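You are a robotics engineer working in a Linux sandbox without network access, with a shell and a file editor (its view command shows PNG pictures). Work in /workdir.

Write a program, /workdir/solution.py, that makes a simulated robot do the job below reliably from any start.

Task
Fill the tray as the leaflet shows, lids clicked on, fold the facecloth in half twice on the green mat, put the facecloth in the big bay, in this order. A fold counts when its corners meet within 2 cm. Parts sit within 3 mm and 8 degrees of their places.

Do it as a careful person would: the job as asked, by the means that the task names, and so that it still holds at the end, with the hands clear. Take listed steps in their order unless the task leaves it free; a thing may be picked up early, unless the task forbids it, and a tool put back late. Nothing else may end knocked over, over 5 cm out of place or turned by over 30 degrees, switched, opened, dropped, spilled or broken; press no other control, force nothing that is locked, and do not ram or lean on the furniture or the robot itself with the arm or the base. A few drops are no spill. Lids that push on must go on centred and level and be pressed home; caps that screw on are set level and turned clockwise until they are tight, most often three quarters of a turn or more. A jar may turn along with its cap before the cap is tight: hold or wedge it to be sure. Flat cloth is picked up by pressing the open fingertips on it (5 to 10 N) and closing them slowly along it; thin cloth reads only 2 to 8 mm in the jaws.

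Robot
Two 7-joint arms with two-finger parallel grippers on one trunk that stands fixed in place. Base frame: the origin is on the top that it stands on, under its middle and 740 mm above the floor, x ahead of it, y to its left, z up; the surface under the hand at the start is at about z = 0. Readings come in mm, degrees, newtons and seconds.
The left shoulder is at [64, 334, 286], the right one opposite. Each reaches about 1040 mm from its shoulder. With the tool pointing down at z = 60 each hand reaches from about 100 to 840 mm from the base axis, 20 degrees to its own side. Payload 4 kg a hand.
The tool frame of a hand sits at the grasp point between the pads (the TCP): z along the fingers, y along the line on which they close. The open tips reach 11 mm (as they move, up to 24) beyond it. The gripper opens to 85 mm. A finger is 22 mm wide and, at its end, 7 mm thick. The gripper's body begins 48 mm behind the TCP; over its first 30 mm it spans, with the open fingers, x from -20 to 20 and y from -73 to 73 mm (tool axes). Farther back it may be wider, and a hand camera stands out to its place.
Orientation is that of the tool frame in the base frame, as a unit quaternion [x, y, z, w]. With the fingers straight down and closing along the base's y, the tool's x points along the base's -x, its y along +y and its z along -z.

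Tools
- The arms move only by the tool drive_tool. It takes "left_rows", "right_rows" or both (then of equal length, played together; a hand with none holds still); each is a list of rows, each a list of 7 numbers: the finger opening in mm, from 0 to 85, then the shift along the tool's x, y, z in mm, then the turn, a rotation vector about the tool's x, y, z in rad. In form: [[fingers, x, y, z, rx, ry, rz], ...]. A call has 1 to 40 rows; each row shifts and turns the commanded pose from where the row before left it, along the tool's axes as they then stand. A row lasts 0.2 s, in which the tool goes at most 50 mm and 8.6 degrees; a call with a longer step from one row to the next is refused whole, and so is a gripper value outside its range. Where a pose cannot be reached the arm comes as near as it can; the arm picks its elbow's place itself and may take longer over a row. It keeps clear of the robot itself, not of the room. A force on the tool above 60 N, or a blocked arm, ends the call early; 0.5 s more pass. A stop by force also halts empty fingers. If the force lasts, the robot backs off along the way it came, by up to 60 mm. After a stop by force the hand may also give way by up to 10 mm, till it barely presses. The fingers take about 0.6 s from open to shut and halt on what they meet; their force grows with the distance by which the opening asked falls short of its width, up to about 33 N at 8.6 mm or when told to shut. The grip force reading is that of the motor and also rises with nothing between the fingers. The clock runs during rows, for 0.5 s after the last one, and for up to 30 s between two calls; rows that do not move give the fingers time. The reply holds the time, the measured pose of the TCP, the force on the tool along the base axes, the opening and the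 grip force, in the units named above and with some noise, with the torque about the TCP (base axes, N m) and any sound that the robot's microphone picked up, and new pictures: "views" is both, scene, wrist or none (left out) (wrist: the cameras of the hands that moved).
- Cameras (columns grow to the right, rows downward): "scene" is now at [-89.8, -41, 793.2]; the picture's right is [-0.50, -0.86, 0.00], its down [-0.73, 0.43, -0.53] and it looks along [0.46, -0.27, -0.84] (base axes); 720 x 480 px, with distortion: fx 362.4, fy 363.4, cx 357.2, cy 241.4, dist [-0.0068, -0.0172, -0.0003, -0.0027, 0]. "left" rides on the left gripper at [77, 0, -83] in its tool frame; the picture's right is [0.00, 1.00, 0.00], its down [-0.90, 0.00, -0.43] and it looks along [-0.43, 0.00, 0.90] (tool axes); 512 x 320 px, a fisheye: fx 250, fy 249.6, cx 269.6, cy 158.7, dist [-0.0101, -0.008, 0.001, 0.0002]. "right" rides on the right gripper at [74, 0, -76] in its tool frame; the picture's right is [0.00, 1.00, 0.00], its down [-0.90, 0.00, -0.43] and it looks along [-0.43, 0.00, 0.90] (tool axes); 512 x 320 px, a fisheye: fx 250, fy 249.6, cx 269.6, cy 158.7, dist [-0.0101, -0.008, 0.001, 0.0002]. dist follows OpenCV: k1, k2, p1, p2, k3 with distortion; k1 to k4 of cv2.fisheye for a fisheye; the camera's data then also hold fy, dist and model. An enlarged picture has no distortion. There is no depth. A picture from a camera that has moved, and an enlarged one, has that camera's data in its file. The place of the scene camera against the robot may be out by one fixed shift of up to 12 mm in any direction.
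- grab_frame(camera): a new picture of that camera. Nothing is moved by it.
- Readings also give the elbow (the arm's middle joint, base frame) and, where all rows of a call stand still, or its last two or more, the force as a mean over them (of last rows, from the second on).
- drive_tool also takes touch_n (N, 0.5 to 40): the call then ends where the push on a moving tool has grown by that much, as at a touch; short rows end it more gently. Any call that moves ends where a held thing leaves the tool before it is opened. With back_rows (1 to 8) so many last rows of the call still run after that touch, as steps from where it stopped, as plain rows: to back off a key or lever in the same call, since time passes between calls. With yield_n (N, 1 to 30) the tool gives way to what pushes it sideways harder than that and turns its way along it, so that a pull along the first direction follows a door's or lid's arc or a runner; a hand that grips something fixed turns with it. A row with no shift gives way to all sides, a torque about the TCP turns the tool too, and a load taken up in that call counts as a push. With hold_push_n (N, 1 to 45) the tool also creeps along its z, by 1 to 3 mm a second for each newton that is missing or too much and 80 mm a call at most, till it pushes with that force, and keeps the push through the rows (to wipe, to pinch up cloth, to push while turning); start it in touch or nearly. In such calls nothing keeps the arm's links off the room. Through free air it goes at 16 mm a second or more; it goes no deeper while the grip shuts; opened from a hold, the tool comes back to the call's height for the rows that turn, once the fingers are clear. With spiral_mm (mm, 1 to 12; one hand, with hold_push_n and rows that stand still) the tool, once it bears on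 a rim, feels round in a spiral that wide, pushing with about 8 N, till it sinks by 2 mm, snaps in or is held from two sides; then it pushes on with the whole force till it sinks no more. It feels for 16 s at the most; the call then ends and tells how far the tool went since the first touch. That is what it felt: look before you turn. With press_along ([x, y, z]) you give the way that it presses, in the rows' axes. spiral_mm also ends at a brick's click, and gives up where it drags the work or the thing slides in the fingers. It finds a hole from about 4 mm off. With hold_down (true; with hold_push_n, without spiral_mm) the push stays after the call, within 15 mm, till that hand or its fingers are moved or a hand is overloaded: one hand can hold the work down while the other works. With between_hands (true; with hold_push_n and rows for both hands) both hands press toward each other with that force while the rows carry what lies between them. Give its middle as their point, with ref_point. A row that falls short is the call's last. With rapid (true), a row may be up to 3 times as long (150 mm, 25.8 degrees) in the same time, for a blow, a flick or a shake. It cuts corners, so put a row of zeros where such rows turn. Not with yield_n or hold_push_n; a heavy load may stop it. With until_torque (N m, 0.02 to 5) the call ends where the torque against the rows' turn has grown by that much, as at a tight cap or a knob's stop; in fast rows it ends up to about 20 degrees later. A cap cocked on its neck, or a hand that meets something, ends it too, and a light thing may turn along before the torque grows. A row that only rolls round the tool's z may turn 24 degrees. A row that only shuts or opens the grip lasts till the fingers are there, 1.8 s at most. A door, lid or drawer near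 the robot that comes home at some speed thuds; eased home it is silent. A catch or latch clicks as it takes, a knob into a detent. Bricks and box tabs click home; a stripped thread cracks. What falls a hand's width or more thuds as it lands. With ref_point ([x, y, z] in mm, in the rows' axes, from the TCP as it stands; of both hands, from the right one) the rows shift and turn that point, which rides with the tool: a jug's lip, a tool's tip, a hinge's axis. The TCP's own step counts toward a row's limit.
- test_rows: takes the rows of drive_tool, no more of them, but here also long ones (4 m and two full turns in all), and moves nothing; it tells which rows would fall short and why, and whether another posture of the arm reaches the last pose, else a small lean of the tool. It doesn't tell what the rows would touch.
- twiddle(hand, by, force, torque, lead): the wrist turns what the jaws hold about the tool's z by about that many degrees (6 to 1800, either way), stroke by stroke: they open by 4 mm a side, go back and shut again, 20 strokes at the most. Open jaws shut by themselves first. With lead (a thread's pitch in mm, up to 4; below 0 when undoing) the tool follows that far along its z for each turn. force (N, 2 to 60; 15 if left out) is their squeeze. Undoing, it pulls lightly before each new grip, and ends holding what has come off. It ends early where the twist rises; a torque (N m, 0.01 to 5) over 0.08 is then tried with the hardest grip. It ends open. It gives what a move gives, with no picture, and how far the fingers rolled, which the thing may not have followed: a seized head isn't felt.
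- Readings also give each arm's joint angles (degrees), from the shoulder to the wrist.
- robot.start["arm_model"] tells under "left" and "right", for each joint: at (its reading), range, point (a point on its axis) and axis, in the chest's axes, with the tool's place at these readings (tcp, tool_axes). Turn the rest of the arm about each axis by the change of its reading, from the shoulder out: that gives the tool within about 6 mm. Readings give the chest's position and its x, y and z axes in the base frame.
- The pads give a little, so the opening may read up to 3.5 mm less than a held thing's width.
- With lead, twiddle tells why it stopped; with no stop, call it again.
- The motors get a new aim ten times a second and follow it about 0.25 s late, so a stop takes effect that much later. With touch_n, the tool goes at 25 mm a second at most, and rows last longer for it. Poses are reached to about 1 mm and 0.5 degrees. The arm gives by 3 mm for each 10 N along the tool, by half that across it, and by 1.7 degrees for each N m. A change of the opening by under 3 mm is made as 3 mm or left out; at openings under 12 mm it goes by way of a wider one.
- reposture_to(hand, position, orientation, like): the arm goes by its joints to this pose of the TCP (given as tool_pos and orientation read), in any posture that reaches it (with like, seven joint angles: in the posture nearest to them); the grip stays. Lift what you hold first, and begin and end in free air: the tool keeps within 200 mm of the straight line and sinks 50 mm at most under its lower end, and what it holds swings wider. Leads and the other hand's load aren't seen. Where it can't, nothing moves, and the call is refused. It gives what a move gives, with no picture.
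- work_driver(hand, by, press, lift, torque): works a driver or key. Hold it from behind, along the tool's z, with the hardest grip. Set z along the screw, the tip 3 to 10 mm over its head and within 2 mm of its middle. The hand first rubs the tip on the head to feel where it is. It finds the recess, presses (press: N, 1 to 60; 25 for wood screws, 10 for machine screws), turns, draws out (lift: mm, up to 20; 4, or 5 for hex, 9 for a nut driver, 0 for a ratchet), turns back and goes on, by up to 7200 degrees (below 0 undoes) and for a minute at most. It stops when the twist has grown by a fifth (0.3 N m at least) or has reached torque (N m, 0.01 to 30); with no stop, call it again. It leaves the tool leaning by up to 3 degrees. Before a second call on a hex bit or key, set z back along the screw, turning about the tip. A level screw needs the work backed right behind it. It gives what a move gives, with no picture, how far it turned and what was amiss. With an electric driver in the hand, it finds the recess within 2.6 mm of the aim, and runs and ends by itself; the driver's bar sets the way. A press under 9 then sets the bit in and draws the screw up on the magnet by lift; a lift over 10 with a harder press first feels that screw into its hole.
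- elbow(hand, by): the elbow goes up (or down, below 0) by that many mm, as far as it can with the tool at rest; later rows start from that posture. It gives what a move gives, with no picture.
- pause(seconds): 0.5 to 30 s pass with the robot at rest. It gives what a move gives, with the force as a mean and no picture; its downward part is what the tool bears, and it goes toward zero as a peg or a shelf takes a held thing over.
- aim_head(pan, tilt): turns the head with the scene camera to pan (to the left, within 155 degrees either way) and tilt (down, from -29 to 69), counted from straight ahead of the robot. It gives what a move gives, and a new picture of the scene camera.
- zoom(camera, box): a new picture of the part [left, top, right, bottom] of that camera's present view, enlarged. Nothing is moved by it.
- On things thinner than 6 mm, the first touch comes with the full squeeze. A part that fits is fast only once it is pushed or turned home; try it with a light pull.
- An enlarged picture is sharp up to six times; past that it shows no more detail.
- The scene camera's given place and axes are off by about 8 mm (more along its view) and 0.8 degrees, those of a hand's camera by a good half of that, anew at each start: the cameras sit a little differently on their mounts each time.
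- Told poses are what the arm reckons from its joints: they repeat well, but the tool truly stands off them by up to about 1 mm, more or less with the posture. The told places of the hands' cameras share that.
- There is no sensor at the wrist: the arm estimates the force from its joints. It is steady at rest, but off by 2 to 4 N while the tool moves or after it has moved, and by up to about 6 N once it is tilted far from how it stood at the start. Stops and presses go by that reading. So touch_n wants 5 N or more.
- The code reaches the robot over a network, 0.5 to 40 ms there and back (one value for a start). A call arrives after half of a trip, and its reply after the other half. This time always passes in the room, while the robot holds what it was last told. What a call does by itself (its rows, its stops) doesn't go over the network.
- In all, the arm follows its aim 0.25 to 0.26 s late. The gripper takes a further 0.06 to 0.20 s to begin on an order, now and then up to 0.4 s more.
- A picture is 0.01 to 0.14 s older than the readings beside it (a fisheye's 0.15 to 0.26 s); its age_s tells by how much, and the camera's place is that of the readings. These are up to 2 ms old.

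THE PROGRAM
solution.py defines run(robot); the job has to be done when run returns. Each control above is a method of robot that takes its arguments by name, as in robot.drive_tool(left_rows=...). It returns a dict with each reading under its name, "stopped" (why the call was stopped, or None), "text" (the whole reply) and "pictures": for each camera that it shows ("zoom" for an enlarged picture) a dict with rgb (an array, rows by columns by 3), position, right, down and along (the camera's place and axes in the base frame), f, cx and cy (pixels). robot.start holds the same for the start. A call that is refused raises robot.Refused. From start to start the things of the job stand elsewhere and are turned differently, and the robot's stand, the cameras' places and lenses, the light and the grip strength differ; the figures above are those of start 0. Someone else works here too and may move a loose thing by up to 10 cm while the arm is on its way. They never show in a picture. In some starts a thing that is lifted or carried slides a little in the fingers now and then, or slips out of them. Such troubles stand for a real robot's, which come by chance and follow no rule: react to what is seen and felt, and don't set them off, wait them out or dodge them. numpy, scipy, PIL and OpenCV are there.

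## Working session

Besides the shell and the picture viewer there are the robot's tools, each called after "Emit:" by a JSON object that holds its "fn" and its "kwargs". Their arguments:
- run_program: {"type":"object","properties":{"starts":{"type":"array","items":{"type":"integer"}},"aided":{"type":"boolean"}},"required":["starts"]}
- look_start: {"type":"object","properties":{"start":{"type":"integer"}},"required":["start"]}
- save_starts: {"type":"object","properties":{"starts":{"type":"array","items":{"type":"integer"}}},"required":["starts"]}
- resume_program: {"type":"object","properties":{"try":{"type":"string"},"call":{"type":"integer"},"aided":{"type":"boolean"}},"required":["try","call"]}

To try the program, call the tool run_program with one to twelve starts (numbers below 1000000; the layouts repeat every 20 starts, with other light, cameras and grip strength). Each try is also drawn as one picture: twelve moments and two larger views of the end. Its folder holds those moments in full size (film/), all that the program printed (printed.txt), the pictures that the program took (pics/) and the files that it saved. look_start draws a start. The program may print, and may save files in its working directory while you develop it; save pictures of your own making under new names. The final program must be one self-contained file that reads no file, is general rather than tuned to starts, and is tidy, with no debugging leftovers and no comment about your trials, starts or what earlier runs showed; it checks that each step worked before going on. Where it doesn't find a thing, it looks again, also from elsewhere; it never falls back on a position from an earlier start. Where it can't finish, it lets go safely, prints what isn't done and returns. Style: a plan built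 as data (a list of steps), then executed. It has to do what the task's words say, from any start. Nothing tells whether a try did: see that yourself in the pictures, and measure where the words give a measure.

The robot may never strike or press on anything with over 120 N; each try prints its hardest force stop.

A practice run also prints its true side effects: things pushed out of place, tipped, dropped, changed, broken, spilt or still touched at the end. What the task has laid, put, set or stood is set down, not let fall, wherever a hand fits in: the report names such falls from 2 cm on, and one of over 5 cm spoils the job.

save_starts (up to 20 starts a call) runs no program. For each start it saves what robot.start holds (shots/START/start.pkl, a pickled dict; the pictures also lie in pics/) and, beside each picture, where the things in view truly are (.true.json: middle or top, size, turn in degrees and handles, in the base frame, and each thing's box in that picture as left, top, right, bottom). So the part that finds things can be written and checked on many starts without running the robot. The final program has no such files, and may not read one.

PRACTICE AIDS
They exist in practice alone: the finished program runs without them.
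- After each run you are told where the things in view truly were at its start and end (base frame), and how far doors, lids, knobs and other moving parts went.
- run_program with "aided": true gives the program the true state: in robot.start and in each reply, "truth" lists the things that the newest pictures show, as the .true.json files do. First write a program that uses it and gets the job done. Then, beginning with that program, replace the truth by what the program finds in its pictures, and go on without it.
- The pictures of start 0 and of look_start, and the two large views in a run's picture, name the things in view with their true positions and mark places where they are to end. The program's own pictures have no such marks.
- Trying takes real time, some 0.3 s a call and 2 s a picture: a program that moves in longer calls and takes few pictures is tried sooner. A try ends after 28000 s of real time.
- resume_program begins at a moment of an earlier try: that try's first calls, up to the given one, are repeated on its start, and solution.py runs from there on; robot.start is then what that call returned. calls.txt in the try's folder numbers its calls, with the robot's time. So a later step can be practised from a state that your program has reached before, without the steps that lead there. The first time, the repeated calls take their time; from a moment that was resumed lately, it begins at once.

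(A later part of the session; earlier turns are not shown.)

Emit:
{"fn": "run_program", "kwargs": {"starts": [196,197,198,199,200,201,202,203,204,205,206,207], "aided": true}}

```text
start 196: the program ran to its end; ended at 1346 s after 688 calls; force stops 0; side effects: face towel is still touched; picture: runs/037_start196/film.png
truly, at the start (base frame, mm): soap case middle [554.0, -848.0, 10.0], turned -148.0 degrees; soap bar middle [546.0, -563.0, 12.0], turned 131.0 degrees; pocket comb middle [652.0, -585.0, 25.0], turned 45.0 degrees; toothbrush middle [589.0, -648.0, 68.0], turned -45.0 degrees; toothpaste tube middle [511.0, -666.0, 45.0], turned -1.0 degrees; balm stick middle [445.0, -710.0, 26.0], turned 110.0 degrees; soap case lid middle [730.0, -673.0, 11.0], turned 160.0 degrees; toothbrush cap middle [588.0, -761.0, 32.0], turned 4.0 degrees; balm cap middle [622.0, -471.0, 11.0], turned -123.0 degrees; facecloth middle [199.0, -187.0, 22.0], its own corners [[240.0, -123.0, 9.0], [235.0, -207.0, 2.0], [270.0, -146.0, 3.0], [54.0, -198.0, 3.0]], 24% lying open; green mat top [173.0, -251.0, 0.0], turned -45.0 degrees; big bay top [444.0, -440.0, 8.0], turned -45.0 degrees; wash set leaflet middle [556.0, -137.0, 133.0], turned -37.0 degrees; tray middle [400.0, -484.0, 17.0], turned -45.0 degrees; brush holder middle [633.0, -605.0, 15.0], turned -45.0 degrees
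truly, at the end (base frame, mm): soap case middle [280.0, -534.0, 18.0], turned 134.0 degrees; soap bar middle [279.0, -535.0, 24.0], turned 134.0 degrees; pocket comb middle [327.0, -491.0, 25.0], turned -46.0 degrees; toothbrush middle [403.0, -581.0, 68.0], turned -44.0 degrees; toothpaste tube middle [356.0, -628.0, 53.0], turned -45.0 degrees; balm stick middle [348.0, -575.0, 34.0], turned 108.0 degrees; soap case lid middle [280.0, -534.0, 30.0], turned 134.0 degrees; toothbrush cap middle [403.0, -581.0, 100.0], turned -42.0 degrees; balm cap middle [348.0, -575.0, 53.0], turned -146.0 degrees; facecloth middle [305.0, -153.0, 158.0], its own corners [[424.0, -247.0, 20.0], [214.0, -44.0, 10.0], [196.0, -47.0, 282.0], [405.0, -255.0, 284.0]], 9% lying open; green mat top [173.0, -251.0, 0.0], turned -45.0 degrees; big bay top [444.0, -439.0, 8.0], turned -45.0 degrees; wash set leaflet middle [556.0, -137.0, 133.0], turned -37.0 degrees; tray middle [399.0, -483.0, 17.0], turned -45.0 degrees
Could not fold it in half again: the corners of the second fold do not meet.

start 197: the program ran to its end; ended at 1158 s after 603 calls; force stops 0; side effects: face towel is still touched; picture: runs/037_start197/film.png
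truly, at the start (base frame, mm): soap case middle [490.0, -744.0, 10.0], turned 166.0 degrees; soap bar middle [502.0, -601.0, 12.0], turned 18.0 degrees; pocket comb middle [676.0, -600.0, 25.0], turned 45.0 degrees; toothbrush middle [612.0, -662.0, 68.0], turned -45.0 degrees; toothpaste tube middle [732.0, -698.0, 45.0], turned -26.0 degrees; balm stick middle [618.0, -793.0, 26.0], turned -28.0 degrees; soap case lid middle [610.0, -537.0, 11.0], turned 54.0 degrees; toothbrush cap middle [393.0, -728.0, 32.0], turned -127.0 degrees; balm cap middle [642.0, -706.0, 11.0], turned 52.0 degrees; facecloth middle [127.0, -192.0, 25.0], its own corners [[146.0, -89.0, 3.0], [164.0, -211.0, 3.0], [191.0, -154.0, 3.0], [-4.0, -209.0, 3.0]], 23% lying open; green mat top [173.0, -251.0, 0.0], turned -45.0 degrees; big bay top [444.0, -440.0, 8.0], turned -45.0 degrees; tray middle [400.0, -484.0, 17.0], turned -45.0 degrees; wash set leaflet middle [648.0, -215.0, 133.0], turned -29.0 degrees; brush holder middle [657.0, -619.0, 15.0], turned -45.0 degrees
truly, at the end (base frame, mm): soap case middle [279.0, -534.0, 18.0], turned 135.0 degrees; soap bar middle [279.0, -533.0, 24.0], turned -45.0 degrees; pocket comb middle [327.0, -492.0, 25.0], turned -45.0 degrees; toothbrush middle [402.0, -581.0, 68.0], turned -46.0 degrees; toothpaste tube middle [355.0, -627.0, 53.0], turned -44.0 degrees; balm stick middle [349.0, -574.0, 34.0], turned -32.0 degrees; soap case lid middle [279.0, -534.0, 30.0], turned -46.0 degrees; toothbrush cap middle [402.0, -581.0, 100.0], turned -171.0 degrees; balm cap middle [349.0, -574.0, 53.0], turned 48.0 degrees; facecloth middle [323.0, -121.0, 182.0], its own corners [[233.0, -16.0, 266.0], [216.0, -9.0, 49.0], [442.0, -200.0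, 40.0], [437.0, -207.0, 279.0]], 11% lying open; green mat top [173.0, -251.0, 0.0], turned -45.0 degrees; big bay top [444.0, -439.0, 8.0], turned -45.0 degrees; wash set leaflet middle [648.0, -215.0, 133.0], turned -29.0 degrees; tray middle [399.0, -483.0, 17.0], turned -45.0 degrees

start 198: the program ran to its end; ended at 1034 s after 515 calls; force stops 0; side effects: none; picture: runs/037_start198/film.png
truly, at the start (base frame, mm): soap case middle [484.0, -693.0, 10.0], turned 36.0 degrees; soap bar middle [568.0, -541.0, 12.0], turned 154.0 degrees; pocket comb middle [675.0, -565.0, 25.0], turned 47.0 degrees; toothbrush middle [615.0, -630.0, 68.0], turned -43.0 degrees; toothpaste tube middle [576.0, -716.0, 45.0], turned -153.0 degrees; balm stick middle [519.0, -837.0, 26.0], turned 16.0 degrees; soap case lid middle [694.0, -646.0, 11.0], turned -136.0 degrees; toothbrush cap middle [523.0, -625.0, 32.0], turned -43.0 degrees; balm cap middle [553.0, -767.0, 11.0], turned -104.0 degrees; facecloth middle [131.0, -196.0, 23.0], its own corners [[156.0, -103.0, 6.0], [170.0, -212.0, 3.0], [186.0, -154.0, 3.0], [0.0, -202.0, 3.0]], 21% lying open; green mat top [173.0, -251.0, 0.0], turned -45.0 degrees; big bay top [444.0, -440.0, 8.0], turned -45.0 degrees; tray middle [400.0, -484.0, 17.0], turned -45.0 degrees; wash set leaflet middle [566.0, -174.0, 133.0], turned -29.0 degrees; brush holder middle [657.0, -585.0, 15.0], turned -43.0 degrees
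truly, at the end (base frame, mm): soap case middle [281.0, -535.0, 18.0], turned 135.0 degrees; soap bar middle [282.0, -537.0, 24.0], turned 135.0 degrees; pocket comb middle [327.0, -493.0, 25.0], turned -45.0 degrees; toothbrush middle [404.0, -581.0, 68.0], turned -44.0 degrees; toothpaste tube middle [357.0, -629.0, 53.0], turned 134.0 degrees; balm stick middle [351.0, -577.0, 34.0], turned 27.0 degrees; soap case lid middle [281.0, -535.0, 30.0], turned 135.0 degrees; toothbrush cap middle [404.0, -581.0, 100.0], turned -98.0 degrees; balm cap middle [351.0, -577.0, 53.0], turned -110.0 degrees; facecloth middle [450.0, -426.0, 21.0], its own corners [[466.0, -331.0, 11.0], [460.0, -333.0, 35.0], [457.0, -323.0, 22.0], [454.0, -329.0, 17.0]], 26% lying open; green mat top [173.0, -251.0, 0.0], turned -45.0 degrees; big bay top [444.0, -440.0, 8.0], turned -45.0 degrees; tray middle [400.0, -484.0, 17.0], turned -45.0 degrees; brush holder middle [656.0, -584.0, 15.0], turned -43.0 degrees; wash set leaflet middle [566.0, -174.0, 133.0], turned -29.0 degrees
The job is done.

start 199: the program ran to its end; ended at 1070 s after 528 calls; force stops 0; side effects: face towel is still touched; picture: runs/037_start199/film.png
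truly, at the start (base frame, mm): soap case middle [428.0, -692.0, 10.0], turned 64.0 degrees; soap bar middle [514.0, -754.0, 12.0], turned -24.0 degrees; pocket comb middle [683.0, -572.0, 25.0], turned 40.0 degrees; toothbrush middle [615.0, -629.0, 68.0], turned -50.0 degrees; toothpaste tube middle [518.0, -876.0, 45.0], turned 163.0 degrees; balm stick middle [551.0, -813.0, 26.0], turned 57.0 degrees; soap case lid middle [709.0, -743.0, 11.0], turned -45.0 degrees; toothbrush cap middle [523.0, -608.0, 32.0], turned 72.0 degrees; balm cap middle [599.0, -825.0, 11.0], turned -86.0 degrees; facecloth middle [117.0, -156.0, 22.0], its own corners [[142.0, -83.0, 15.0], [156.0, -175.0, 3.0], [187.0, -123.0, 3.0], [-22.0, -162.0, 3.0]], 24% lying open; green mat top [173.0, -251.0, 0.0], turned -45.0 degrees; big bay top [444.0, -440.0, 8.0], turned -45.0 degrees; tray middle [400.0, -484.0, 17.0], turned -45.0 degrees; wash set leaflet middle [620.0, -208.0, 133.0], turned -45.0 degrees; brush holder middle [662.0, -589.0, 15.0], turned -50.0 degrees
truly, at the end (base frame, mm): soap case middle [280.0, -536.0, 18.0], turned 135.0 degrees; soap bar middle [279.0, -536.0, 24.0], turned -45.0 degrees; pocket comb middle [327.0, -493.0, 25.0], turned -45.0 degrees; toothbrush middle [403.0, -582.0, 68.0], turned -46.0 degrees; toothpaste tube middle [357.0, -628.0, 53.0], turned 132.0 degrees; balm stick middle [350.0, -577.0, 34.0], turned 63.0 degrees; soap case lid middle [280.0, -536.0, 30.0], turned -45.0 degrees; toothbrush cap middle [403.0, -582.0, 100.0], turned 13.0 degrees; balm cap middle [350.0, -577.0, 53.0], turned -79.0 degrees; facecloth middle [444.0, -435.0, 22.0], its own corners [[444.0, -337.0, 23.0], [447.0, -336.0, 17.0], [449.0, -332.0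, 11.0], [454.0, -345.0, 29.0]], 25% lying open; green mat top [173.0, -251.0, 0.0], turned -45.0 degrees; big bay top [444.0, -440.0, 8.0], turned -45.0 degrees; tray middle [400.0, -484.0, 17.0], turned -45.0 degrees; brush holder middle [662.0, -589.0, 15.0], turned -50.0 degrees; wash set leaflet middle [620.0, -208.0, 133.0], turned -45.0 degrees

start 200: the program ran to its end; ended at 802 s after 412 calls; force stops 0; side effects: none; picture: runs/037_start200/film.png
truly, at the start (base frame, mm): soap case middle [451.0, -696.0, 10.0], turned 165.0 degrees; soap bar middle [649.0, -738.0, 12.0], turned 161.0 degrees; pocket comb middle [645.0, -601.0, 25.0], turned 45.0 degrees; toothbrush middle [582.0, -664.0, 68.0], turned -45.0 degrees; toothpaste tube middle [745.0, -601.0, 45.0], turned 160.0 degrees; balm stick middle [549.0, -762.0, 26.0], turned 20.0 degrees; soap case lid middle [627.0, -503.0, 11.0], turned 29.0 degrees; toothbrush cap middle [511.0, -811.0, 32.0], turned -115.0 degrees; balm cap middle [526.0, -600.0, 11.0], turned 88.0 degrees; facecloth middle [205.0, -238.0, 22.0], its own corners [[247.0, -168.0, 12.0], [242.0, -257.0, 2.0], [291.0, -222.0, 3.0], [63.0, -239.0, 3.0]], 24% lying open; green mat top [173.0, -251.0, 0.0], turned -45.0 degrees; big bay top [444.0, -440.0, 8.0], turned -45.0 degrees; tray middle [400.0, -484.0, 17.0], turned -45.0 degrees; wash set leaflet middle [649.0, -260.0, 133.0], turned -38.0 degrees; brush holder middle [626.0, -620.0, 15.0], turned -45.0 degrees
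truly, at the end (base frame, mm): soap case middle [280.0, -535.0, 18.0], turned 135.0 degrees; soap bar middle [280.0, -537.0, 24.0], turned 135.0 degrees; pocket comb middle [328.0, -493.0, 25.0], turned -45.0 degrees; toothbrush middle [403.0, -582.0, 68.0], turned -43.0 degrees; toothpaste tube middle [357.0, -628.0, 53.0], turned 134.0 degrees; balm stick middle [350.0, -577.0, 34.0], turned 22.0 degrees; soap case lid middle [280.0, -535.0, 30.0], turned -45.0 degrees; toothbrush cap middle [403.0, -582.0, 100.0], turned -163.0 degrees; balm cap middle [350.0, -577.0, 53.0], turned 80.0 degrees; facecloth middle [450.0, -433.0, 20.0], its own corners [[454.0, -331.0, 11.0], [451.0, -331.0, 16.0], [446.0, -332.0, 22.0], [460.0, -341.0, 28.0]], 26% lying open; green mat top [173.0, -251.0, 0.0], turned -45.0 degrees; big bay top [444.0, -440.0, 8.0], turned -45.0 degrees; tray middle [400.0, -484.0, 17.0], turned -45.0 degrees; brush holder middle [626.0, -620.0, 15.0], turned -45.0 degrees; wash set leaflet middle [649.0, -260.0, 133.0], turned -38.0 degrees
The job is done.

start 201: the program ran to its end; ended at 1292 s after 696 calls; force stops 0; side effects: face towel is still touched; picture: runs/037_start201/film.png
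truly, at the start (base frame, mm): soap case middle [489.0, -744.0, 10.0], turned -19.0 degrees; soap bar middle [476.0, -626.0, 12.0], turned 48.0 degrees; pocket comb middle [714.0, -501.0, 25.0], turned 42.0 degrees; toothbrush middle [648.0, -560.0, 68.0], turned -48.0 degrees; toothpaste tube middle [535.0, -660.0, 45.0], turned 161.0 degrees; balm stick middle [566.0, -812.0, 26.0], turned -52.0 degrees; soap case lid middle [798.0, -573.0, 11.0], turned 29.0 degrees; toothbrush cap middle [395.0, -692.0, 32.0], turned 159.0 degrees; balm cap middle [631.0, -651.0, 11.0], turned 28.0 degrees; facecloth middle [143.0, -178.0, 21.0], its own corners [[129.0, -112.0, 22.0], [180.0, -174.0, 2.0], [165.0, -120.0, 3.0], [18.0, -249.0, 6.0]], 24% lying open; green mat top [173.0, -251.0, 0.0], turned -45.0 degrees; big bay top [444.0, -440.0, 8.0], turned -45.0 degrees; tray middle [400.0, -484.0, 17.0], turned -45.0 degrees; wash set leaflet middle [630.0, -140.0, 133.0], turned -40.0 degrees; brush holder middle [694.0, -519.0, 15.0], turned -48.0 degrees
truly, at the end (base frame, mm): soap case middle [280.0, -535.0, 18.0], turned -45.0 degrees; soap bar middle [279.0, -534.0, 24.0], turned 135.0 degrees; pocket comb middle [328.0, -492.0, 25.0], turned -45.0 degrees; toothbrush middle [404.0, -581.0, 68.0], turned -44.0 degrees; toothpaste tube middle [358.0, -628.0, 53.0], turned 133.0 degrees; balm stick middle [351.0, -577.0, 34.0], turned -53.0 degrees; soap case lid middle [280.0, -535.0, 30.0], turned 135.0 degrees; toothbrush cap middle [404.0, -581.0, 100.0], turned 129.0 degrees; balm cap middle [351.0, -577.0, 53.0], turned 17.0 degrees; facecloth middle [447.0, -427.0, 22.0], its own corners [[461.0, -329.0, 11.0], [463.0, -333.0, 37.0], [454.0, -323.0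, 22.0], [449.0, -330.0, 18.0]], 25% lying open; green mat top [173.0, -251.0, 0.0], turned -45.0 degrees; big bay top [444.0, -440.0, 8.0], turned -45.0 degrees; tray middle [400.0, -484.0, 17.0], turned -45.0 degrees; brush holder middle [694.0, -519.0, 15.0], turned -48.0 degrees; wash set leaflet middle [630.0, -140.0, 133.0], turned -40.0 degrees

start 202: the program ran to its end; ended at 699 s after 370 calls; force stops 0; side effects: none; picture: runs/037_start202/film.png
truly, at the start (base frame, mm): soap case middle [435.0, -702.0, 10.0], turned -146.0 degrees; soap bar middle [595.0, -874.0, 12.0], turned -51.0 degrees; pocket comb middle [631.0, -599.0, 25.0], turned 48.0 degrees; toothbrush middle [572.0, -666.0, 68.0], turned -42.0 degrees; toothpaste tube middle [609.0, -502.0, 45.0], turned -21.0 degrees; balm stick middle [707.0, -724.0, 26.0], turned 53.0 degrees; soap case lid middle [552.0, -564.0, 11.0], turned -145.0 degrees; toothbrush cap middle [698.0, -651.0, 32.0], turned 70.0 degrees; balm cap middle [490.0, -610.0, 11.0], turned 170.0 degrees; facecloth middle [112.0, -214.0, 21.0], its own corners [[109.0, -142.0, 18.0], [152.0, -211.0, 2.0], [170.0, -147.0, 3.0], [-18.0, -282.0, 5.0]], 24% lying open; green mat top [173.0, -251.0, 0.0], turned -45.0 degrees; big bay top [444.0, -440.0, 8.0], turned -45.0 degrees; tray middle [400.0, -484.0, 17.0], turned -45.0 degrees; brush holder middle [613.0, -619.0, 15.0], turned -42.0 degrees; wash set leaflet middle [668.0, -296.0, 133.0], turned -46.0 degrees
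truly, at the end (base frame, mm): soap case middle [280.0, -535.0, 18.0], turned 135.0 degrees; soap bar middle [282.0, -536.0, 24.0], turned -46.0 degrees; pocket comb middle [327.0, -493.0, 25.0], turned -45.0 degrees; toothbrush middle [404.0, -582.0, 68.0], turned -45.0 degrees; toothpaste tube middle [357.0, -628.0, 53.0], turned -45.0 degrees; balm stick middle [350.0, -577.0, 34.0], turned 27.0 degrees; soap case lid middle [280.0, -535.0, 30.0], turned 135.0 degrees; toothbrush cap middle [404.0, -582.0, 100.0], turned 1.0 degrees; balm cap middle [350.0, -577.0, 53.0], turned 165.0 degrees; facecloth middle [442.0, -434.0, 21.0], its own corners [[449.0, -335.0, 11.0], [442.0, -339.0, 16.0], [441.0, -329.0, 21.0], [451.0, -337.0, 27.0]], 26% lying open; green mat top [173.0, -251.0, 0.0], turned -45.0 degrees; big bay top [444.0, -440.0, 8.0], turned -45.0 degrees; tray middle [399.0, -484.0, 17.0], turned -45.0 degrees; brush holder middle [613.0, -619.0, 15.0], turned -42.0 degrees; wash set leaflet middle [668.0, -296.0, 133.0], turned -46.0 degrees
The job is done.

start 203: the program ran to its end; ended at 697 s after 376 calls; force stops 0; side effects: none; picture: runs/037_start203/film.png
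truly, at the start (base frame, mm): soap case middle [610.0, -789.0, 10.0], turned -41.0 degrees; soap bar middle [439.0, -735.0, 12.0], turned 168.0 degrees; pocket comb middle [627.0, -637.0, 25.0], turned 41.0 degrees; toothbrush middle [559.0, -695.0, 68.0], turned -49.0 degrees; toothpaste tube middle [720.0, -729.0, 45.0], turned 119.0 degrees; balm stick middle [691.0, -682.0, 26.0], turned 130.0 degrees; soap case lid middle [579.0, -547.0, 11.0], turned 67.0 degrees; toothbrush cap middle [394.0, -682.0, 32.0], turned 125.0 degrees; balm cap middle [744.0, -649.0, 11.0], turned 90.0 degrees; facecloth middle [186.0, -208.0, 22.0], its own corners [[202.0, -138.0, 18.0], [224.0, -219.0, 2.0], [253.0, -166.0, 3.0], [41.0, -217.0, 5.0]], 23% lying open; green mat top [173.0, -251.0, 0.0], turned -45.0 degrees; big bay top [444.0, -440.0, 8.0], turned -45.0 degrees; wash set leaflet middle [609.0, -259.0, 133.0], turned -48.0 degrees; tray middle [400.0, -484.0, 17.0], turned -45.0 degrees
truly, at the end (base frame, mm): soap case middle [281.0, -536.0, 18.0], turned -45.0 degrees; soap bar middle [280.0, -536.0, 24.0], turned 135.0 degrees; pocket comb middle [327.0, -493.0, 25.0], turned -46.0 degrees; toothbrush middle [403.0, -582.0, 68.0], turned -43.0 degrees; toothpaste tube middle [357.0, -629.0, 53.0], turned -47.0 degrees; balm stick middle [350.0, -577.0, 34.0], turned 104.0 degrees; soap case lid middle [281.0, -536.0, 30.0], turned 135.0 degrees; toothbrush cap middle [403.0, -582.0, 100.0], turned 83.0 degrees; balm cap middle [350.0, -577.0, 53.0], turned 71.0 degrees; facecloth middle [445.0, -432.0, 21.0], its own corners [[457.0, -334.0, 11.0], [447.0, -334.0, 16.0], [448.0, -332.0, 22.0], [459.0, -337.0, 27.0]], 26% lying open; green mat top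 [173.0, -251.0, 0.0], turned -45.0 degrees; big bay top [444.0, -440.0, 8.0], turned -45.0 degrees; tray middle [400.0, -484.0, 17.0], turned -45.0 degrees; wash set leaflet middle [609.0, -259.0, 133.0], turned -48.0 degrees; brush holder middle [606.0, -655.0, 15.0], turned -49.0 degrees
The job is done.

start 204: the program ran to its end; ended at 695 s after 378 calls; force stops 0; side effects: none; picture: runs/037_start204/film.png
truly, at the start (base frame, mm): soap case middle [652.0, -790.0, 10.0], turned -26.0 degrees; soap bar middle [477.0, -673.0, 12.0], turned -144.0 degrees; pocket comb middle [620.0, -631.0, 25.0], turned 41.0 degrees; toothbrush middle [552.0, -689.0, 68.0], turned -49.0 degrees; toothpaste tube middle [523.0, -575.0, 45.0], turned -4.0 degrees; balm stick middle [685.0, -554.0, 26.0], turned 51.0 degrees; soap case lid middle [619.0, -510.0, 11.0], turned 46.0 degrees; toothbrush cap middle [697.0, -640.0, 32.0], turned 169.0 degrees; balm cap middle [523.0, -820.0, 11.0], turned 55.0 degrees; facecloth middle [95.0, -212.0, 22.0], its own corners [[120.0, -147.0, 14.0], [130.0, -225.0, 3.0], [141.0, -170.0, 4.0], [-48.0, -223.0, 3.0]], 23% lying open; green mat top [173.0, -251.0, 0.0], turned -45.0 degrees; big bay top [444.0, -440.0, 8.0], turned -45.0 degrees; tray middle [400.0, -484.0, 17.0], turned -45.0 degrees; wash set leaflet middle [671.0, -256.0, 133.0], turned -50.0 degrees; brush holder middle [599.0, -648.0, 15.0], turned -49.0 degrees
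truly, at the end (base frame, mm): soap case middle [281.0, -535.0, 18.0], turned 135.0 degrees; soap bar middle [281.0, -536.0, 24.0], turned 133.0 degrees; pocket comb middle [328.0, -494.0, 25.0], turned -45.0 degrees; toothbrush middle [404.0, -582.0, 68.0], turned -43.0 degrees; toothpaste tube middle [357.0, -629.0, 53.0], turned -45.0 degrees; balm stick middle [350.0, -577.0, 34.0], turned 29.0 degrees; soap case lid middle [281.0, -535.0, 30.0], turned -45.0 degrees; toothbrush cap middle [404.0, -582.0, 100.0], turned 102.0 degrees; balm cap middle [350.0, -577.0, 53.0], turned 51.0 degrees; facecloth middle [446.0, -429.0, 21.0], its own corners [[455.0, -333.0, 11.0], [448.0, -330.0, 15.0], [451.0, -326.0, 20.0], [458.0, -334.0, 27.0]], 26% lying open; green mat top [173.0, -251.0, 0.0], turned -45.0 degrees; big bay top [444.0, -440.0, 8.0], turned -45.0 degrees; tray middle [400.0, -484.0, 17.0], turned -45.0 degrees; brush holder middle [599.0, -648.0, 15.0], turned -49.0 degrees; wash set leaflet middle [671.0, -256.0, 133.0], turned -50.0 degrees
The job is done.

start 205: the program ran to its end; ended at 1277 s after 630 calls; force stops 0; side effects: none; picture: runs/037_start205/film.png
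truly, at the start (base frame, mm): soap case middle [457.0, -745.0, 10.0], turned 107.0 degrees; soap bar middle [794.0, -536.0, 12.0], turned 44.0 degrees; pocket comb middle [652.0, -585.0, 25.0], turned 45.0 degrees; toothbrush middle [589.0, -648.0, 68.0], turned -45.0 degrees; toothpaste tube middle [717.0, -668.0, 45.0], turned 119.0 degrees; balm stick middle [497.0, -842.0, 26.0], turned -81.0 degrees; soap case lid middle [571.0, -538.0, 11.0], turned 32.0 degrees; toothbrush cap middle [556.0, -789.0, 32.0], turned -141.0 degrees; balm cap middle [488.0, -675.0, 11.0], turned -118.0 degrees; facecloth middle [156.0, -165.0, 21.0], its own corners [[152.0, -96.0, 18.0], [195.0, -163.0, 2.0], [220.0, -100.0, 3.0], [25.0, -233.0, 4.0]], 24% lying open; green mat top [173.0, -251.0, 0.0], turned -45.0 degrees; big bay top [444.0, -440.0, 8.0], turned -45.0 degrees; tray middle [400.0, -484.0, 17.0], turned -45.0 degrees; wash set leaflet middle [592.0, -166.0, 133.0], turned -61.0 degrees; brush holder middle [633.0, -605.0, 15.0], turned -45.0 degrees
truly, at the end (base frame, mm): soap case middle [278.0, -535.0, 18.0], turned 135.0 degrees; soap bar middle [277.0, -537.0, 24.0], turned 135.0 degrees; pocket comb middle [325.0, -493.0, 25.0], turned -45.0 degrees; toothbrush middle [400.0, -581.0, 68.0], turned -45.0 degrees; toothpaste tube middle [354.0, -628.0, 53.0], turned 133.0 degrees; balm stick middle [346.0, -576.0, 34.0], turned -78.0 degrees; soap case lid middle [278.0, -535.0, 30.0], turned -45.0 degrees; toothbrush cap middle [400.0, -581.0, 100.0], turned 101.0 degrees; balm cap middle [346.0, -576.0, 53.0], turned -122.0 degrees; facecloth middle [440.0, -437.0, 21.0], its own corners [[448.0, -335.0, 11.0], [439.0, -336.0, 17.0], [436.0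, -336.0, 23.0], [445.0, -344.0, 28.0]], 27% lying open; green mat top [173.0, -251.0, 0.0], turned -45.0 degrees; big bay top [442.0, -440.0, 8.0], turned -45.0 degrees; tray middle [397.0, -484.0, 17.0], turned -45.0 degrees; brush holder middle [633.0, -605.0, 15.0], turned -45.0 degrees; wash set leaflet middle [592.0, -166.0, 133.0], turned -61.0 degrees
The job is done.

start 206: the program ran to its end; ended at 1484 s after 642 calls; force stops 0; side effects: face towel is still touched; picture: runs/037_start206/film.png
truly, at the start (base frame, mm): soap case middle [432.0, -705.0, 10.0], turned 43.0 degrees; soap bar middle [514.0, -621.0, 12.0], turned 45.0 degrees; pocket comb middle [684.0, -565.0, 25.0], turned 35.0 degrees; toothbrush middle [612.0, -617.0, 68.0], turned -55.0 degrees; toothpaste tube middle [746.0, -622.0, 45.0], turned -48.0 degrees; balm stick middle [464.0, -788.0, 26.0], turned 148.0 degrees; soap case lid middle [577.0, -521.0, 11.0], turned 41.0 degrees; toothbrush cap middle [633.0, -446.0, 32.0], turned 127.0 degrees; balm cap middle [669.0, -691.0, 11.0], turned -32.0 degrees; facecloth middle [105.0, -163.0, 22.0], its own corners [[136.0, -96.0, 27.0], [138.0, -186.0, 2.0], [181.0, -133.0, 3.0], [-34.0, -153.0, 3.0]], 24% lying open; green mat top [173.0, -251.0, 0.0], turned -45.0 degrees; big bay top [444.0, -440.0, 8.0], turned -45.0 degrees; wash set leaflet middle [667.0, -278.0, 133.0], turned -50.0 degrees; tray middle [400.0, -484.0, 17.0], turned -45.0 degrees
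truly, at the end (base frame, mm): soap case middle [279.0, -534.0, 18.0], turned 135.0 degrees; soap bar middle [280.0, -534.0, 24.0], turned 136.0 degrees; pocket comb middle [326.0, -492.0, 25.0], turned -45.0 degrees; toothbrush middle [403.0, -580.0, 68.0], turned -43.0 degrees; toothpaste tube middle [356.0, -627.0, 53.0], turned -46.0 degrees; balm stick middle [350.0, -575.0, 34.0], turned 145.0 degrees; soap case lid middle [279.0, -534.0, 30.0], turned -45.0 degrees; toothbrush cap middle [403.0, -580.0, 100.0], turned 39.0 degrees; balm cap middle [350.0, -575.0, 53.0], turned -60.0 degrees; facecloth middle [278.0, -183.0, 6.0], its own corners [[238.0, -12.0, 3.0], [107.0, -158.0, 8.0], [323.0, -350.0, 4.0], [442.0, -212.0, 5.0]], 70% lying open; green mat top [173.0, -251.0, 0.0], turned -45.0 degrees; big bay top [443.0, -438.0, 8.0], turned -45.0 degrees; tray middle [399.0, -483.0, 17.0], turned -45.0 degrees; wash set leaflet middle [667.0, -278.0, 133.0], turned -50.0 degrees; brush holder middle [662.0, -581.0, 15.0], turned -55.0 degrees

start 207: the program ran to its end; ended at 1171 s after 610 calls; force stops 0; side effects: none; picture: runs/037_start207/film.png
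truly, at the start (base frame, mm): soap case middle [455.0, -725.0, 10.0], turned 30.0 degrees; soap bar middle [526.0, -578.0, 12.0], turned -110.0 degrees; pocket comb middle [629.0, -592.0, 25.0], turned 47.0 degrees; toothbrush middle [569.0, -658.0, 68.0], turned -43.0 degrees; toothpaste tube middle [596.0, -836.0, 45.0], turned -50.0 degrees; balm stick middle [611.0, -784.0, 26.0], turned 1.0 degrees; soap case lid middle [656.0, -452.0, 11.0], turned 40.0 degrees; toothbrush cap middle [513.0, -822.0, 32.0], turned 110.0 degrees; balm cap middle [710.0, -637.0, 11.0], turned 44.0 degrees; facecloth middle [148.0, -167.0, 21.0], its own corners [[135.0, -90.0, 11.0], [186.0, -160.0, 2.0], [202.0, -99.0, 3.0], [20.0, -246.0, 5.0]], 23% lying open; green mat top [173.0, -251.0, 0.0], turned -45.0 degrees; big bay top [444.0, -440.0, 8.0], turned -45.0 degrees; wash set leaflet middle [664.0, -208.0, 133.0], turned -44.0 degrees; tray middle [400.0, -484.0, 17.0], turned -45.0 degrees; brush holder middle [611.0, -612.0, 15.0], turned -43.0 degrees
truly, at the end (base frame, mm): soap case middle [280.0, -536.0, 18.0], turned -45.0 degrees; soap bar middle [278.0, -537.0, 24.0], turned -45.0 degrees; pocket comb middle [327.0, -494.0, 25.0], turned 135.0 degrees; toothbrush middle [403.0, -583.0, 68.0], turned -46.0 degrees; toothpaste tube middle [357.0, -630.0, 53.0], turned -45.0 degrees; balm stick middle [350.0, -578.0, 34.0], turned 5.0 degrees; soap case lid middle [280.0, -536.0, 30.0], turned -45.0 degrees; toothbrush cap middle [403.0, -583.0, 100.0], turned 22.0 degrees; balm cap middle [350.0, -578.0, 53.0], turned 30.0 degrees; facecloth middle [443.0, -429.0, 21.0], its own corners [[453.0, -332.0, 11.0], [442.0, -331.0, 17.0], [445.0, -326.0, 22.0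], [456.0, -335.0, 27.0]], 26% lying open; green mat top [173.0, -251.0, 0.0], turned -45.0 degrees; big bay top [443.0, -440.0, 8.0], turned -45.0 degrees; tray middle [399.0, -485.0, 17.0], turned -45.0 degrees; brush holder middle [611.0, -612.0, 15.0], turned -43.0 degrees; wash set leaflet middle [664.0, -208.0, 133.0], turned -44.0 degrees
The job is done.
```

```bash
cd /workdir && python3 cl.py $(ls runs|grep ^037) 2>&1 | cut -c1-330
```

```text
== 037_start196 
 see505 .24 S0 PL w4.6 0:56 > >  | see512 .37 PR w6.1 2:27 > > 
 see523 .39 PL w3.4 0:62 > > lay334 >  | see534 .41 PL w7.6 1:28 > >short48short48 lay237 > 
 see547 .73 S1 PL w4.6 0:32 PR w4.6 3:30 > >  | see561 .72 S-1 PL w6.8 1:16 PR w6.1 2:14 > > > > > GAP 6 11.18 true [14 16 282 294 296 308] n588 PR w8.0 3:49 > GAP 12 17.41 true [4 6 9 14 15 16] n600 PR w4.2 0:74 > > 
 see614 .32 S0 PR w7.6 3:40  | see624 .31 PL w6.8 2:11 > > 
 see631 .6 PR w4.6 3:27 > >  | see642 .51 PL w3.4 1:83 > > lay331 > 
 see653 .33 PL w4.6 0:20 > >short49short48 lay237 >  | see665 .7 S1 PL w4.6 2:30 PR w4.9 0:26 > > 
 see680 .71 S-1 PL w6.8 2:17 PR w4.6 3:13 > if time.time()-T0>CAP[0]: raise TimeoutError TimeoutError
== 037_start197 
 see436 .23 S0 PL w2.4 0:62 > >  | see443 .37 PR w9.7 2:22 > > 
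 see454 .25  | see461 .31 S0 PR w0.0 0:63 
 see471 .3 PL w7.3 0:83 > >  | see478 .42 PR w5.9 2:19 > > 
 see489 .37 PL w6.4 0:59 > >short16short16 lay302 >  | see500 .34 > > 
 see505 .37 PL w9.2 1:70 > >short76short80 lay177 >  | see516 .33 PL w6.8 0:21 > > lay334 > 
 see528 .4 S0 PL w0.0 0:55  | see536 .41 PL w3.5 0:18 > > 
 see543 .44 PR w4.4 2:17 > >  | see554 .4 PL w6.4 0:67 > > lay333 > 
 see565 .36 PL w6.8 1:33 > >short46short48 lay240 >  | see578 .41 S0 PR w5.5 3:20 > > 
 see587 .43 PL w7.7 1:75 > >short12short12 lay310 >  | see598 .5 PL w4.0 0:26 > >short34short35 lay264 if time.time()-T0>CAP[0]: raise TimeoutError TimeoutError
== 037_start198 
 see275 .21 S0 PL w7.5 0:33 >short7 >  | see282 .42 PR w3.9 2:38 > > 
 see293 .36 PL w3.9 0:89 > >short14short14 lay305 >  | see304 .48 PL w4.7 1:37 > >short35short35 lay263 > 
 see317 .52 S1 PL w0.0 1:32  | see325 .51 PR w0.0 2:16 
 see335 .51 PL w0.0 1:43  | see343 .5 PL w3.6 0:24 > > 
 see350 .52 PR w8.3 2:21 > >  | see361 .3 PL w9.6 0:79 > >short33short33 lay268 > 
 see372 .31 PL w3.9 1:47 > >short65short66 lay202 >  | see384 .35 S0 PR w3.6 3:60 > > 
 see392 .24  | see399 .26 S0 PL w3.9 0:33 > > 
 see406 .36 PR w3.6 2:15 > >  | see417 .46 PL w6.0 0:59 > > lay335 > 
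 see428 .4 PL w7.5 3:29 > >short41short40 lay252 >  | see440 .7 S1 PL w5.2 0:32 PR w3.9 1:30 > > 
 see455 .6 S-1 PL w3.9 3:16 PR w3.9 2:16 > > > > > GAP 6 9.43 true [11 16 284 295 296 306] n482 PR w8.3 1:54 > GAP 12 14.41 true [2 9 9 12 14 20] n494 PR w9.1 0:132 > STOWED 12.54 true [6 7 7 10 12 12] n510 [-87.8 -70. -8.] [75.2 91.9 -8 END 1033.5 4189.4
== 037_start199 
 see312 .24 S0 PL w8.8 0:55 > >  | see319 .46 PR w4.3 2:41 > > 
 see330 .36 PL w6.5 0:82 > >short29short30 lay274 >  | see341 .4 PL w6.5 1:18 > >short38short39 lay257 > 
 see354 .55 S0 PR w4.3 0:17 > >  | see363 .24 
 see370 .27 S0 PL w6.0 2:22 >short7 >  | see377 .32 PR w10.8 0:22 > > 
 see388 .27 PL w11.2 2:40 > > lay332 >  | see399 .34 PL w10.8 1:4 > >short48short48 lay238 > 
 see412 .35 S0 PR w8.8 1:78  | see422 .35 PL w4.0 2:20 > > 
 see429 .48 PR w5.2 0:17 > >  | see440 .39 PL w4.3 2:84 > >short7short8 lay319 > 
 see451 .43 PL w5.5 1:17 > >short30short31 lay272 >  | see463 .72 S1 PL w4.3 2:21 PR w6.5 3:19 > > 
 see478 .75 S-1 PL w6.0 1:12 PR w4.8 0:10 > > > > > GAP 6 9.85 true [6 12 284 286 296 297] n505 PR w8.4 3:53 > GAP 12 12.78 true [3 5 7 9 9 11] n517 PR w10.8 3:131 > if time.time()-T0>CAP[0]: raise TimeoutError TimeoutError
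== 037_start200 
 see297 .24 S0 PL w6.8 0:56 > >  | see304 .44 PR w6.8 2:18 > > 
 see315 .57 PL w4.9 0:85 > > lay331 >  | see326 .39 PL w8.5 1:26 > >short42short41 lay250 > 
 see338 .71 S1 PL w4.3 0:29 PR w4.3 3:29 > >  | see353 .68 S-1 PL w5.9 1:14 PR w6.8 2:14 > > > > > GAP 6 5.1 true [7 10 285 292 295 302] n380 PR w7.6 3:54 > GAP 12 14.87 true [0 5 9 9 14 14] n392 PR w11.2 3:134 > STOWED 16.29 true [3 5 8 12 13 17] n407 [-83.1 -67.8 -8.] [76.4 86.1 - END 801.6 2851.1
== 037_start201 
 see534 .24 S0 PL w4.5 0:51 > >  | see541 .37 PR w8.5 2:24 > > 
 see552 .33 PL w7.2 0:82 > >short16short16 lay302 >  | see563 .29 PL w8.0 1:35 > >short46short46 lay241 > 
 see575 .36 S1 PL w6.5 1:55 PR w8.5 2:30 > > >  | see590 .39 S0 PL w6.5 0:47 > > 
 see598 .42 PR w7.2 2:21 > >  | see609 .37 PL w6.8 0:90 > >short13short13 lay307 > 
 see620 .51 PL w4.5 3:31 > >short47short47 lay240 >  | see633 .7 S1 PL w4.0 0:25 PR w4.5 1:28 > > 
 see647 .75 S-1 PL w4.0 3:14 PR w6.0 2:14 > > > > > GAP 6 9.86 true [12 16 285 296 297 308] n674 PR w7.2 1:54 > GAP 12 12.82 true [4 10 11 11 14 16] n686 PR w10.0 0:135 > if time.time()-T0>CAP[0]: raise TimeoutError TimeoutError
== 037_start202 
 see254 .24 S0 PL w7.6 0:58 > >  | see262 .44 PR w3.2 2:19 > > 
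 see273 .47 PL w7.2 0:55 > > lay334 >  | see284 .51 PL w6.1 1:19 > >short32short33 lay269 > 
 see296 .67 S1 PL w4.3 0:20 PR w4.0 3:19 > >  | see311 .75 S-1 PL w4.0 1:13 PR w4.7 2:12 > > > > > GAP 6 9.01 true [10 12 284 291 295 303] n338 PR w8.6 3:53 > GAP 12 14.47 true [6 7 9 10 11 15] n350 PR w9.7 0:133 > STOWED 13.46 true [3 8 9 10 10 13] n365 [-86.2 -79.6 -8.] [73.9 78.7 - END 699.3 2724.88
== 037_start203 
 see260 .23 S0 PL w8.5 0:52 > >  | see267 .45 PR w6.1 2:18 > > 
 see278 .48 PL w5.1 0:85 > > lay333 >  | see289 .38 PL w4.1 3:27 > >short42short42 lay251 > 
 see302 .72 S1 PL w4.1 0:22 PR w4.1 3:28 > >  | see316 .72 S-1 PL w4.1 1:14 PR w3.7 2:9 > > > > > GAP 6 10.82 true [11 13 283 289 296 303] n343 PR w7.1 3:53 > GAP 12 9.01 true [2 3 9 9 9 10] n355 PR w8.5 3:135 > STOWED 13.0 true [2 4 9 10 12 12] n371 [-85.5 -77.9 -8.] [77.3 84.9 -8 END 697.4 2745.5
== 037_start204 
 see263 .23 S0 PL w6.6 0:58 > >  | see270 .48 PR w4.3 2:18 > > 
 see281 .56 PL w4.7 0:83 > > lay333 >  | see292 .35 PL w3.9 3:23 > >short42short42 lay250 > 
 see305 .7 S1 PL w7.0 0:18 PR w3.9 3:27 > >  | see319 .71 S-1 PL w3.9 1:15 PR w4.3 2:11 > > > > > GAP 6 9.3 true [10 12 284 293 295 304] n346 PR w7.0 3:54 > GAP 12 11.22 true [3 5 7 8 10 10] n358 PR w8.2 0:136 > STOWED 11.63 true [3 5 8 8 11 11] n373 [-84.2 -72.8 -8.] [76.3 86.9 -8 END 694.9 2654.93
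== 037_start205 
 see455 .24 S0 PL w7.6 0:54 > >  | see462 .45 PR w4.3 2:18 > > 
 see473 .56 PL w4.0 0:85 > > lay334 >  | see484 .35 PL w4.0 3:22 > >short42short41 lay250 > 
 see496 .69 S1 PL w4.0 0:22 PR w4.8 3:26 > >  | see511 .75 S-1 PL w3.6 1:15 PR w4.8 2:7 > > > > > GAP 6 17.08 true [11 12 285 291 296 303] n538 PL w0.0 2:142 PL w3.6 2:142 > 
 see554 .63 S1 PL w5.5 0:25 PR w5.2 3:18 > > >  | see571 .74 S-1 PL w6.0 1:16 PR w5.2 2:9 > > > > > GAP 6 10.38 true [9 13 284 291 296 303] n598 PR w7.6 3:51 > GAP 12 11.18 true [2 4 7 9 10 11] n610 PR w8.4 3:133 > STOWED 12.08 true [3 9 9 10 12 12] n625 [-84. -78.8 -8.] [71.8 80.3 -8 END 1276.8 4032.73
== 037_start206 
 see538 .24 S0 PL w4.5 0:49 > >  | see545 .44 PR w5.2 2:17 > > 
 see556 .43 PL w7.2 0:77 > > lay334 >  | see567 .33 PL w4.8 3:42 > >short53short54 lay226 > 
 see579 .34 S0 PL w5.5 0:21 > >  | see586 .46 PR w6.0 2:19 > > 
 see598 .48 PL w6.0 0:87 > > lay333 >  | see609 .37 PL w12.0 3:20 > >short41short42 lay250 > 
 see622 .72 S1 PL w5.2 0:21 PR w4.5 3:17 > >  | see636 .75 S-1 PL w5.2 1:12 PR w6.5 2:13 if time.time()-T0>CAP[0]: raise TimeoutError TimeoutError
== 037_start207 
 see496 .23 S0 PL w10.4 0:24 > >  | see503 .41 PR w4.0 2:30 > > 
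 see514 .48 PL w4.8 0:67 > > lay335 >  | see525 .37 PL w6.8 1:27 > >short47short49 lay238 > 
 see537 .71 S1 PL w4.4 0:24 PR w6.8 3:25 > >  | see551 .76 S-1 PL w4.0 1:13 PR w4.4 2:14 > > > > > GAP 6 9.05 true [10 13 284 294 295 305] n578 PR w8.0 3:54 > GAP 12 13.0 true [3 8 11 13 13 16] n590 PR w8.8 0:135 > STOWED 13.0 true [4 6 10 11 14 15] n605 [-86.8 -72.8 -8.] [73.7 85.8 - END 1170.9 3472.44
```

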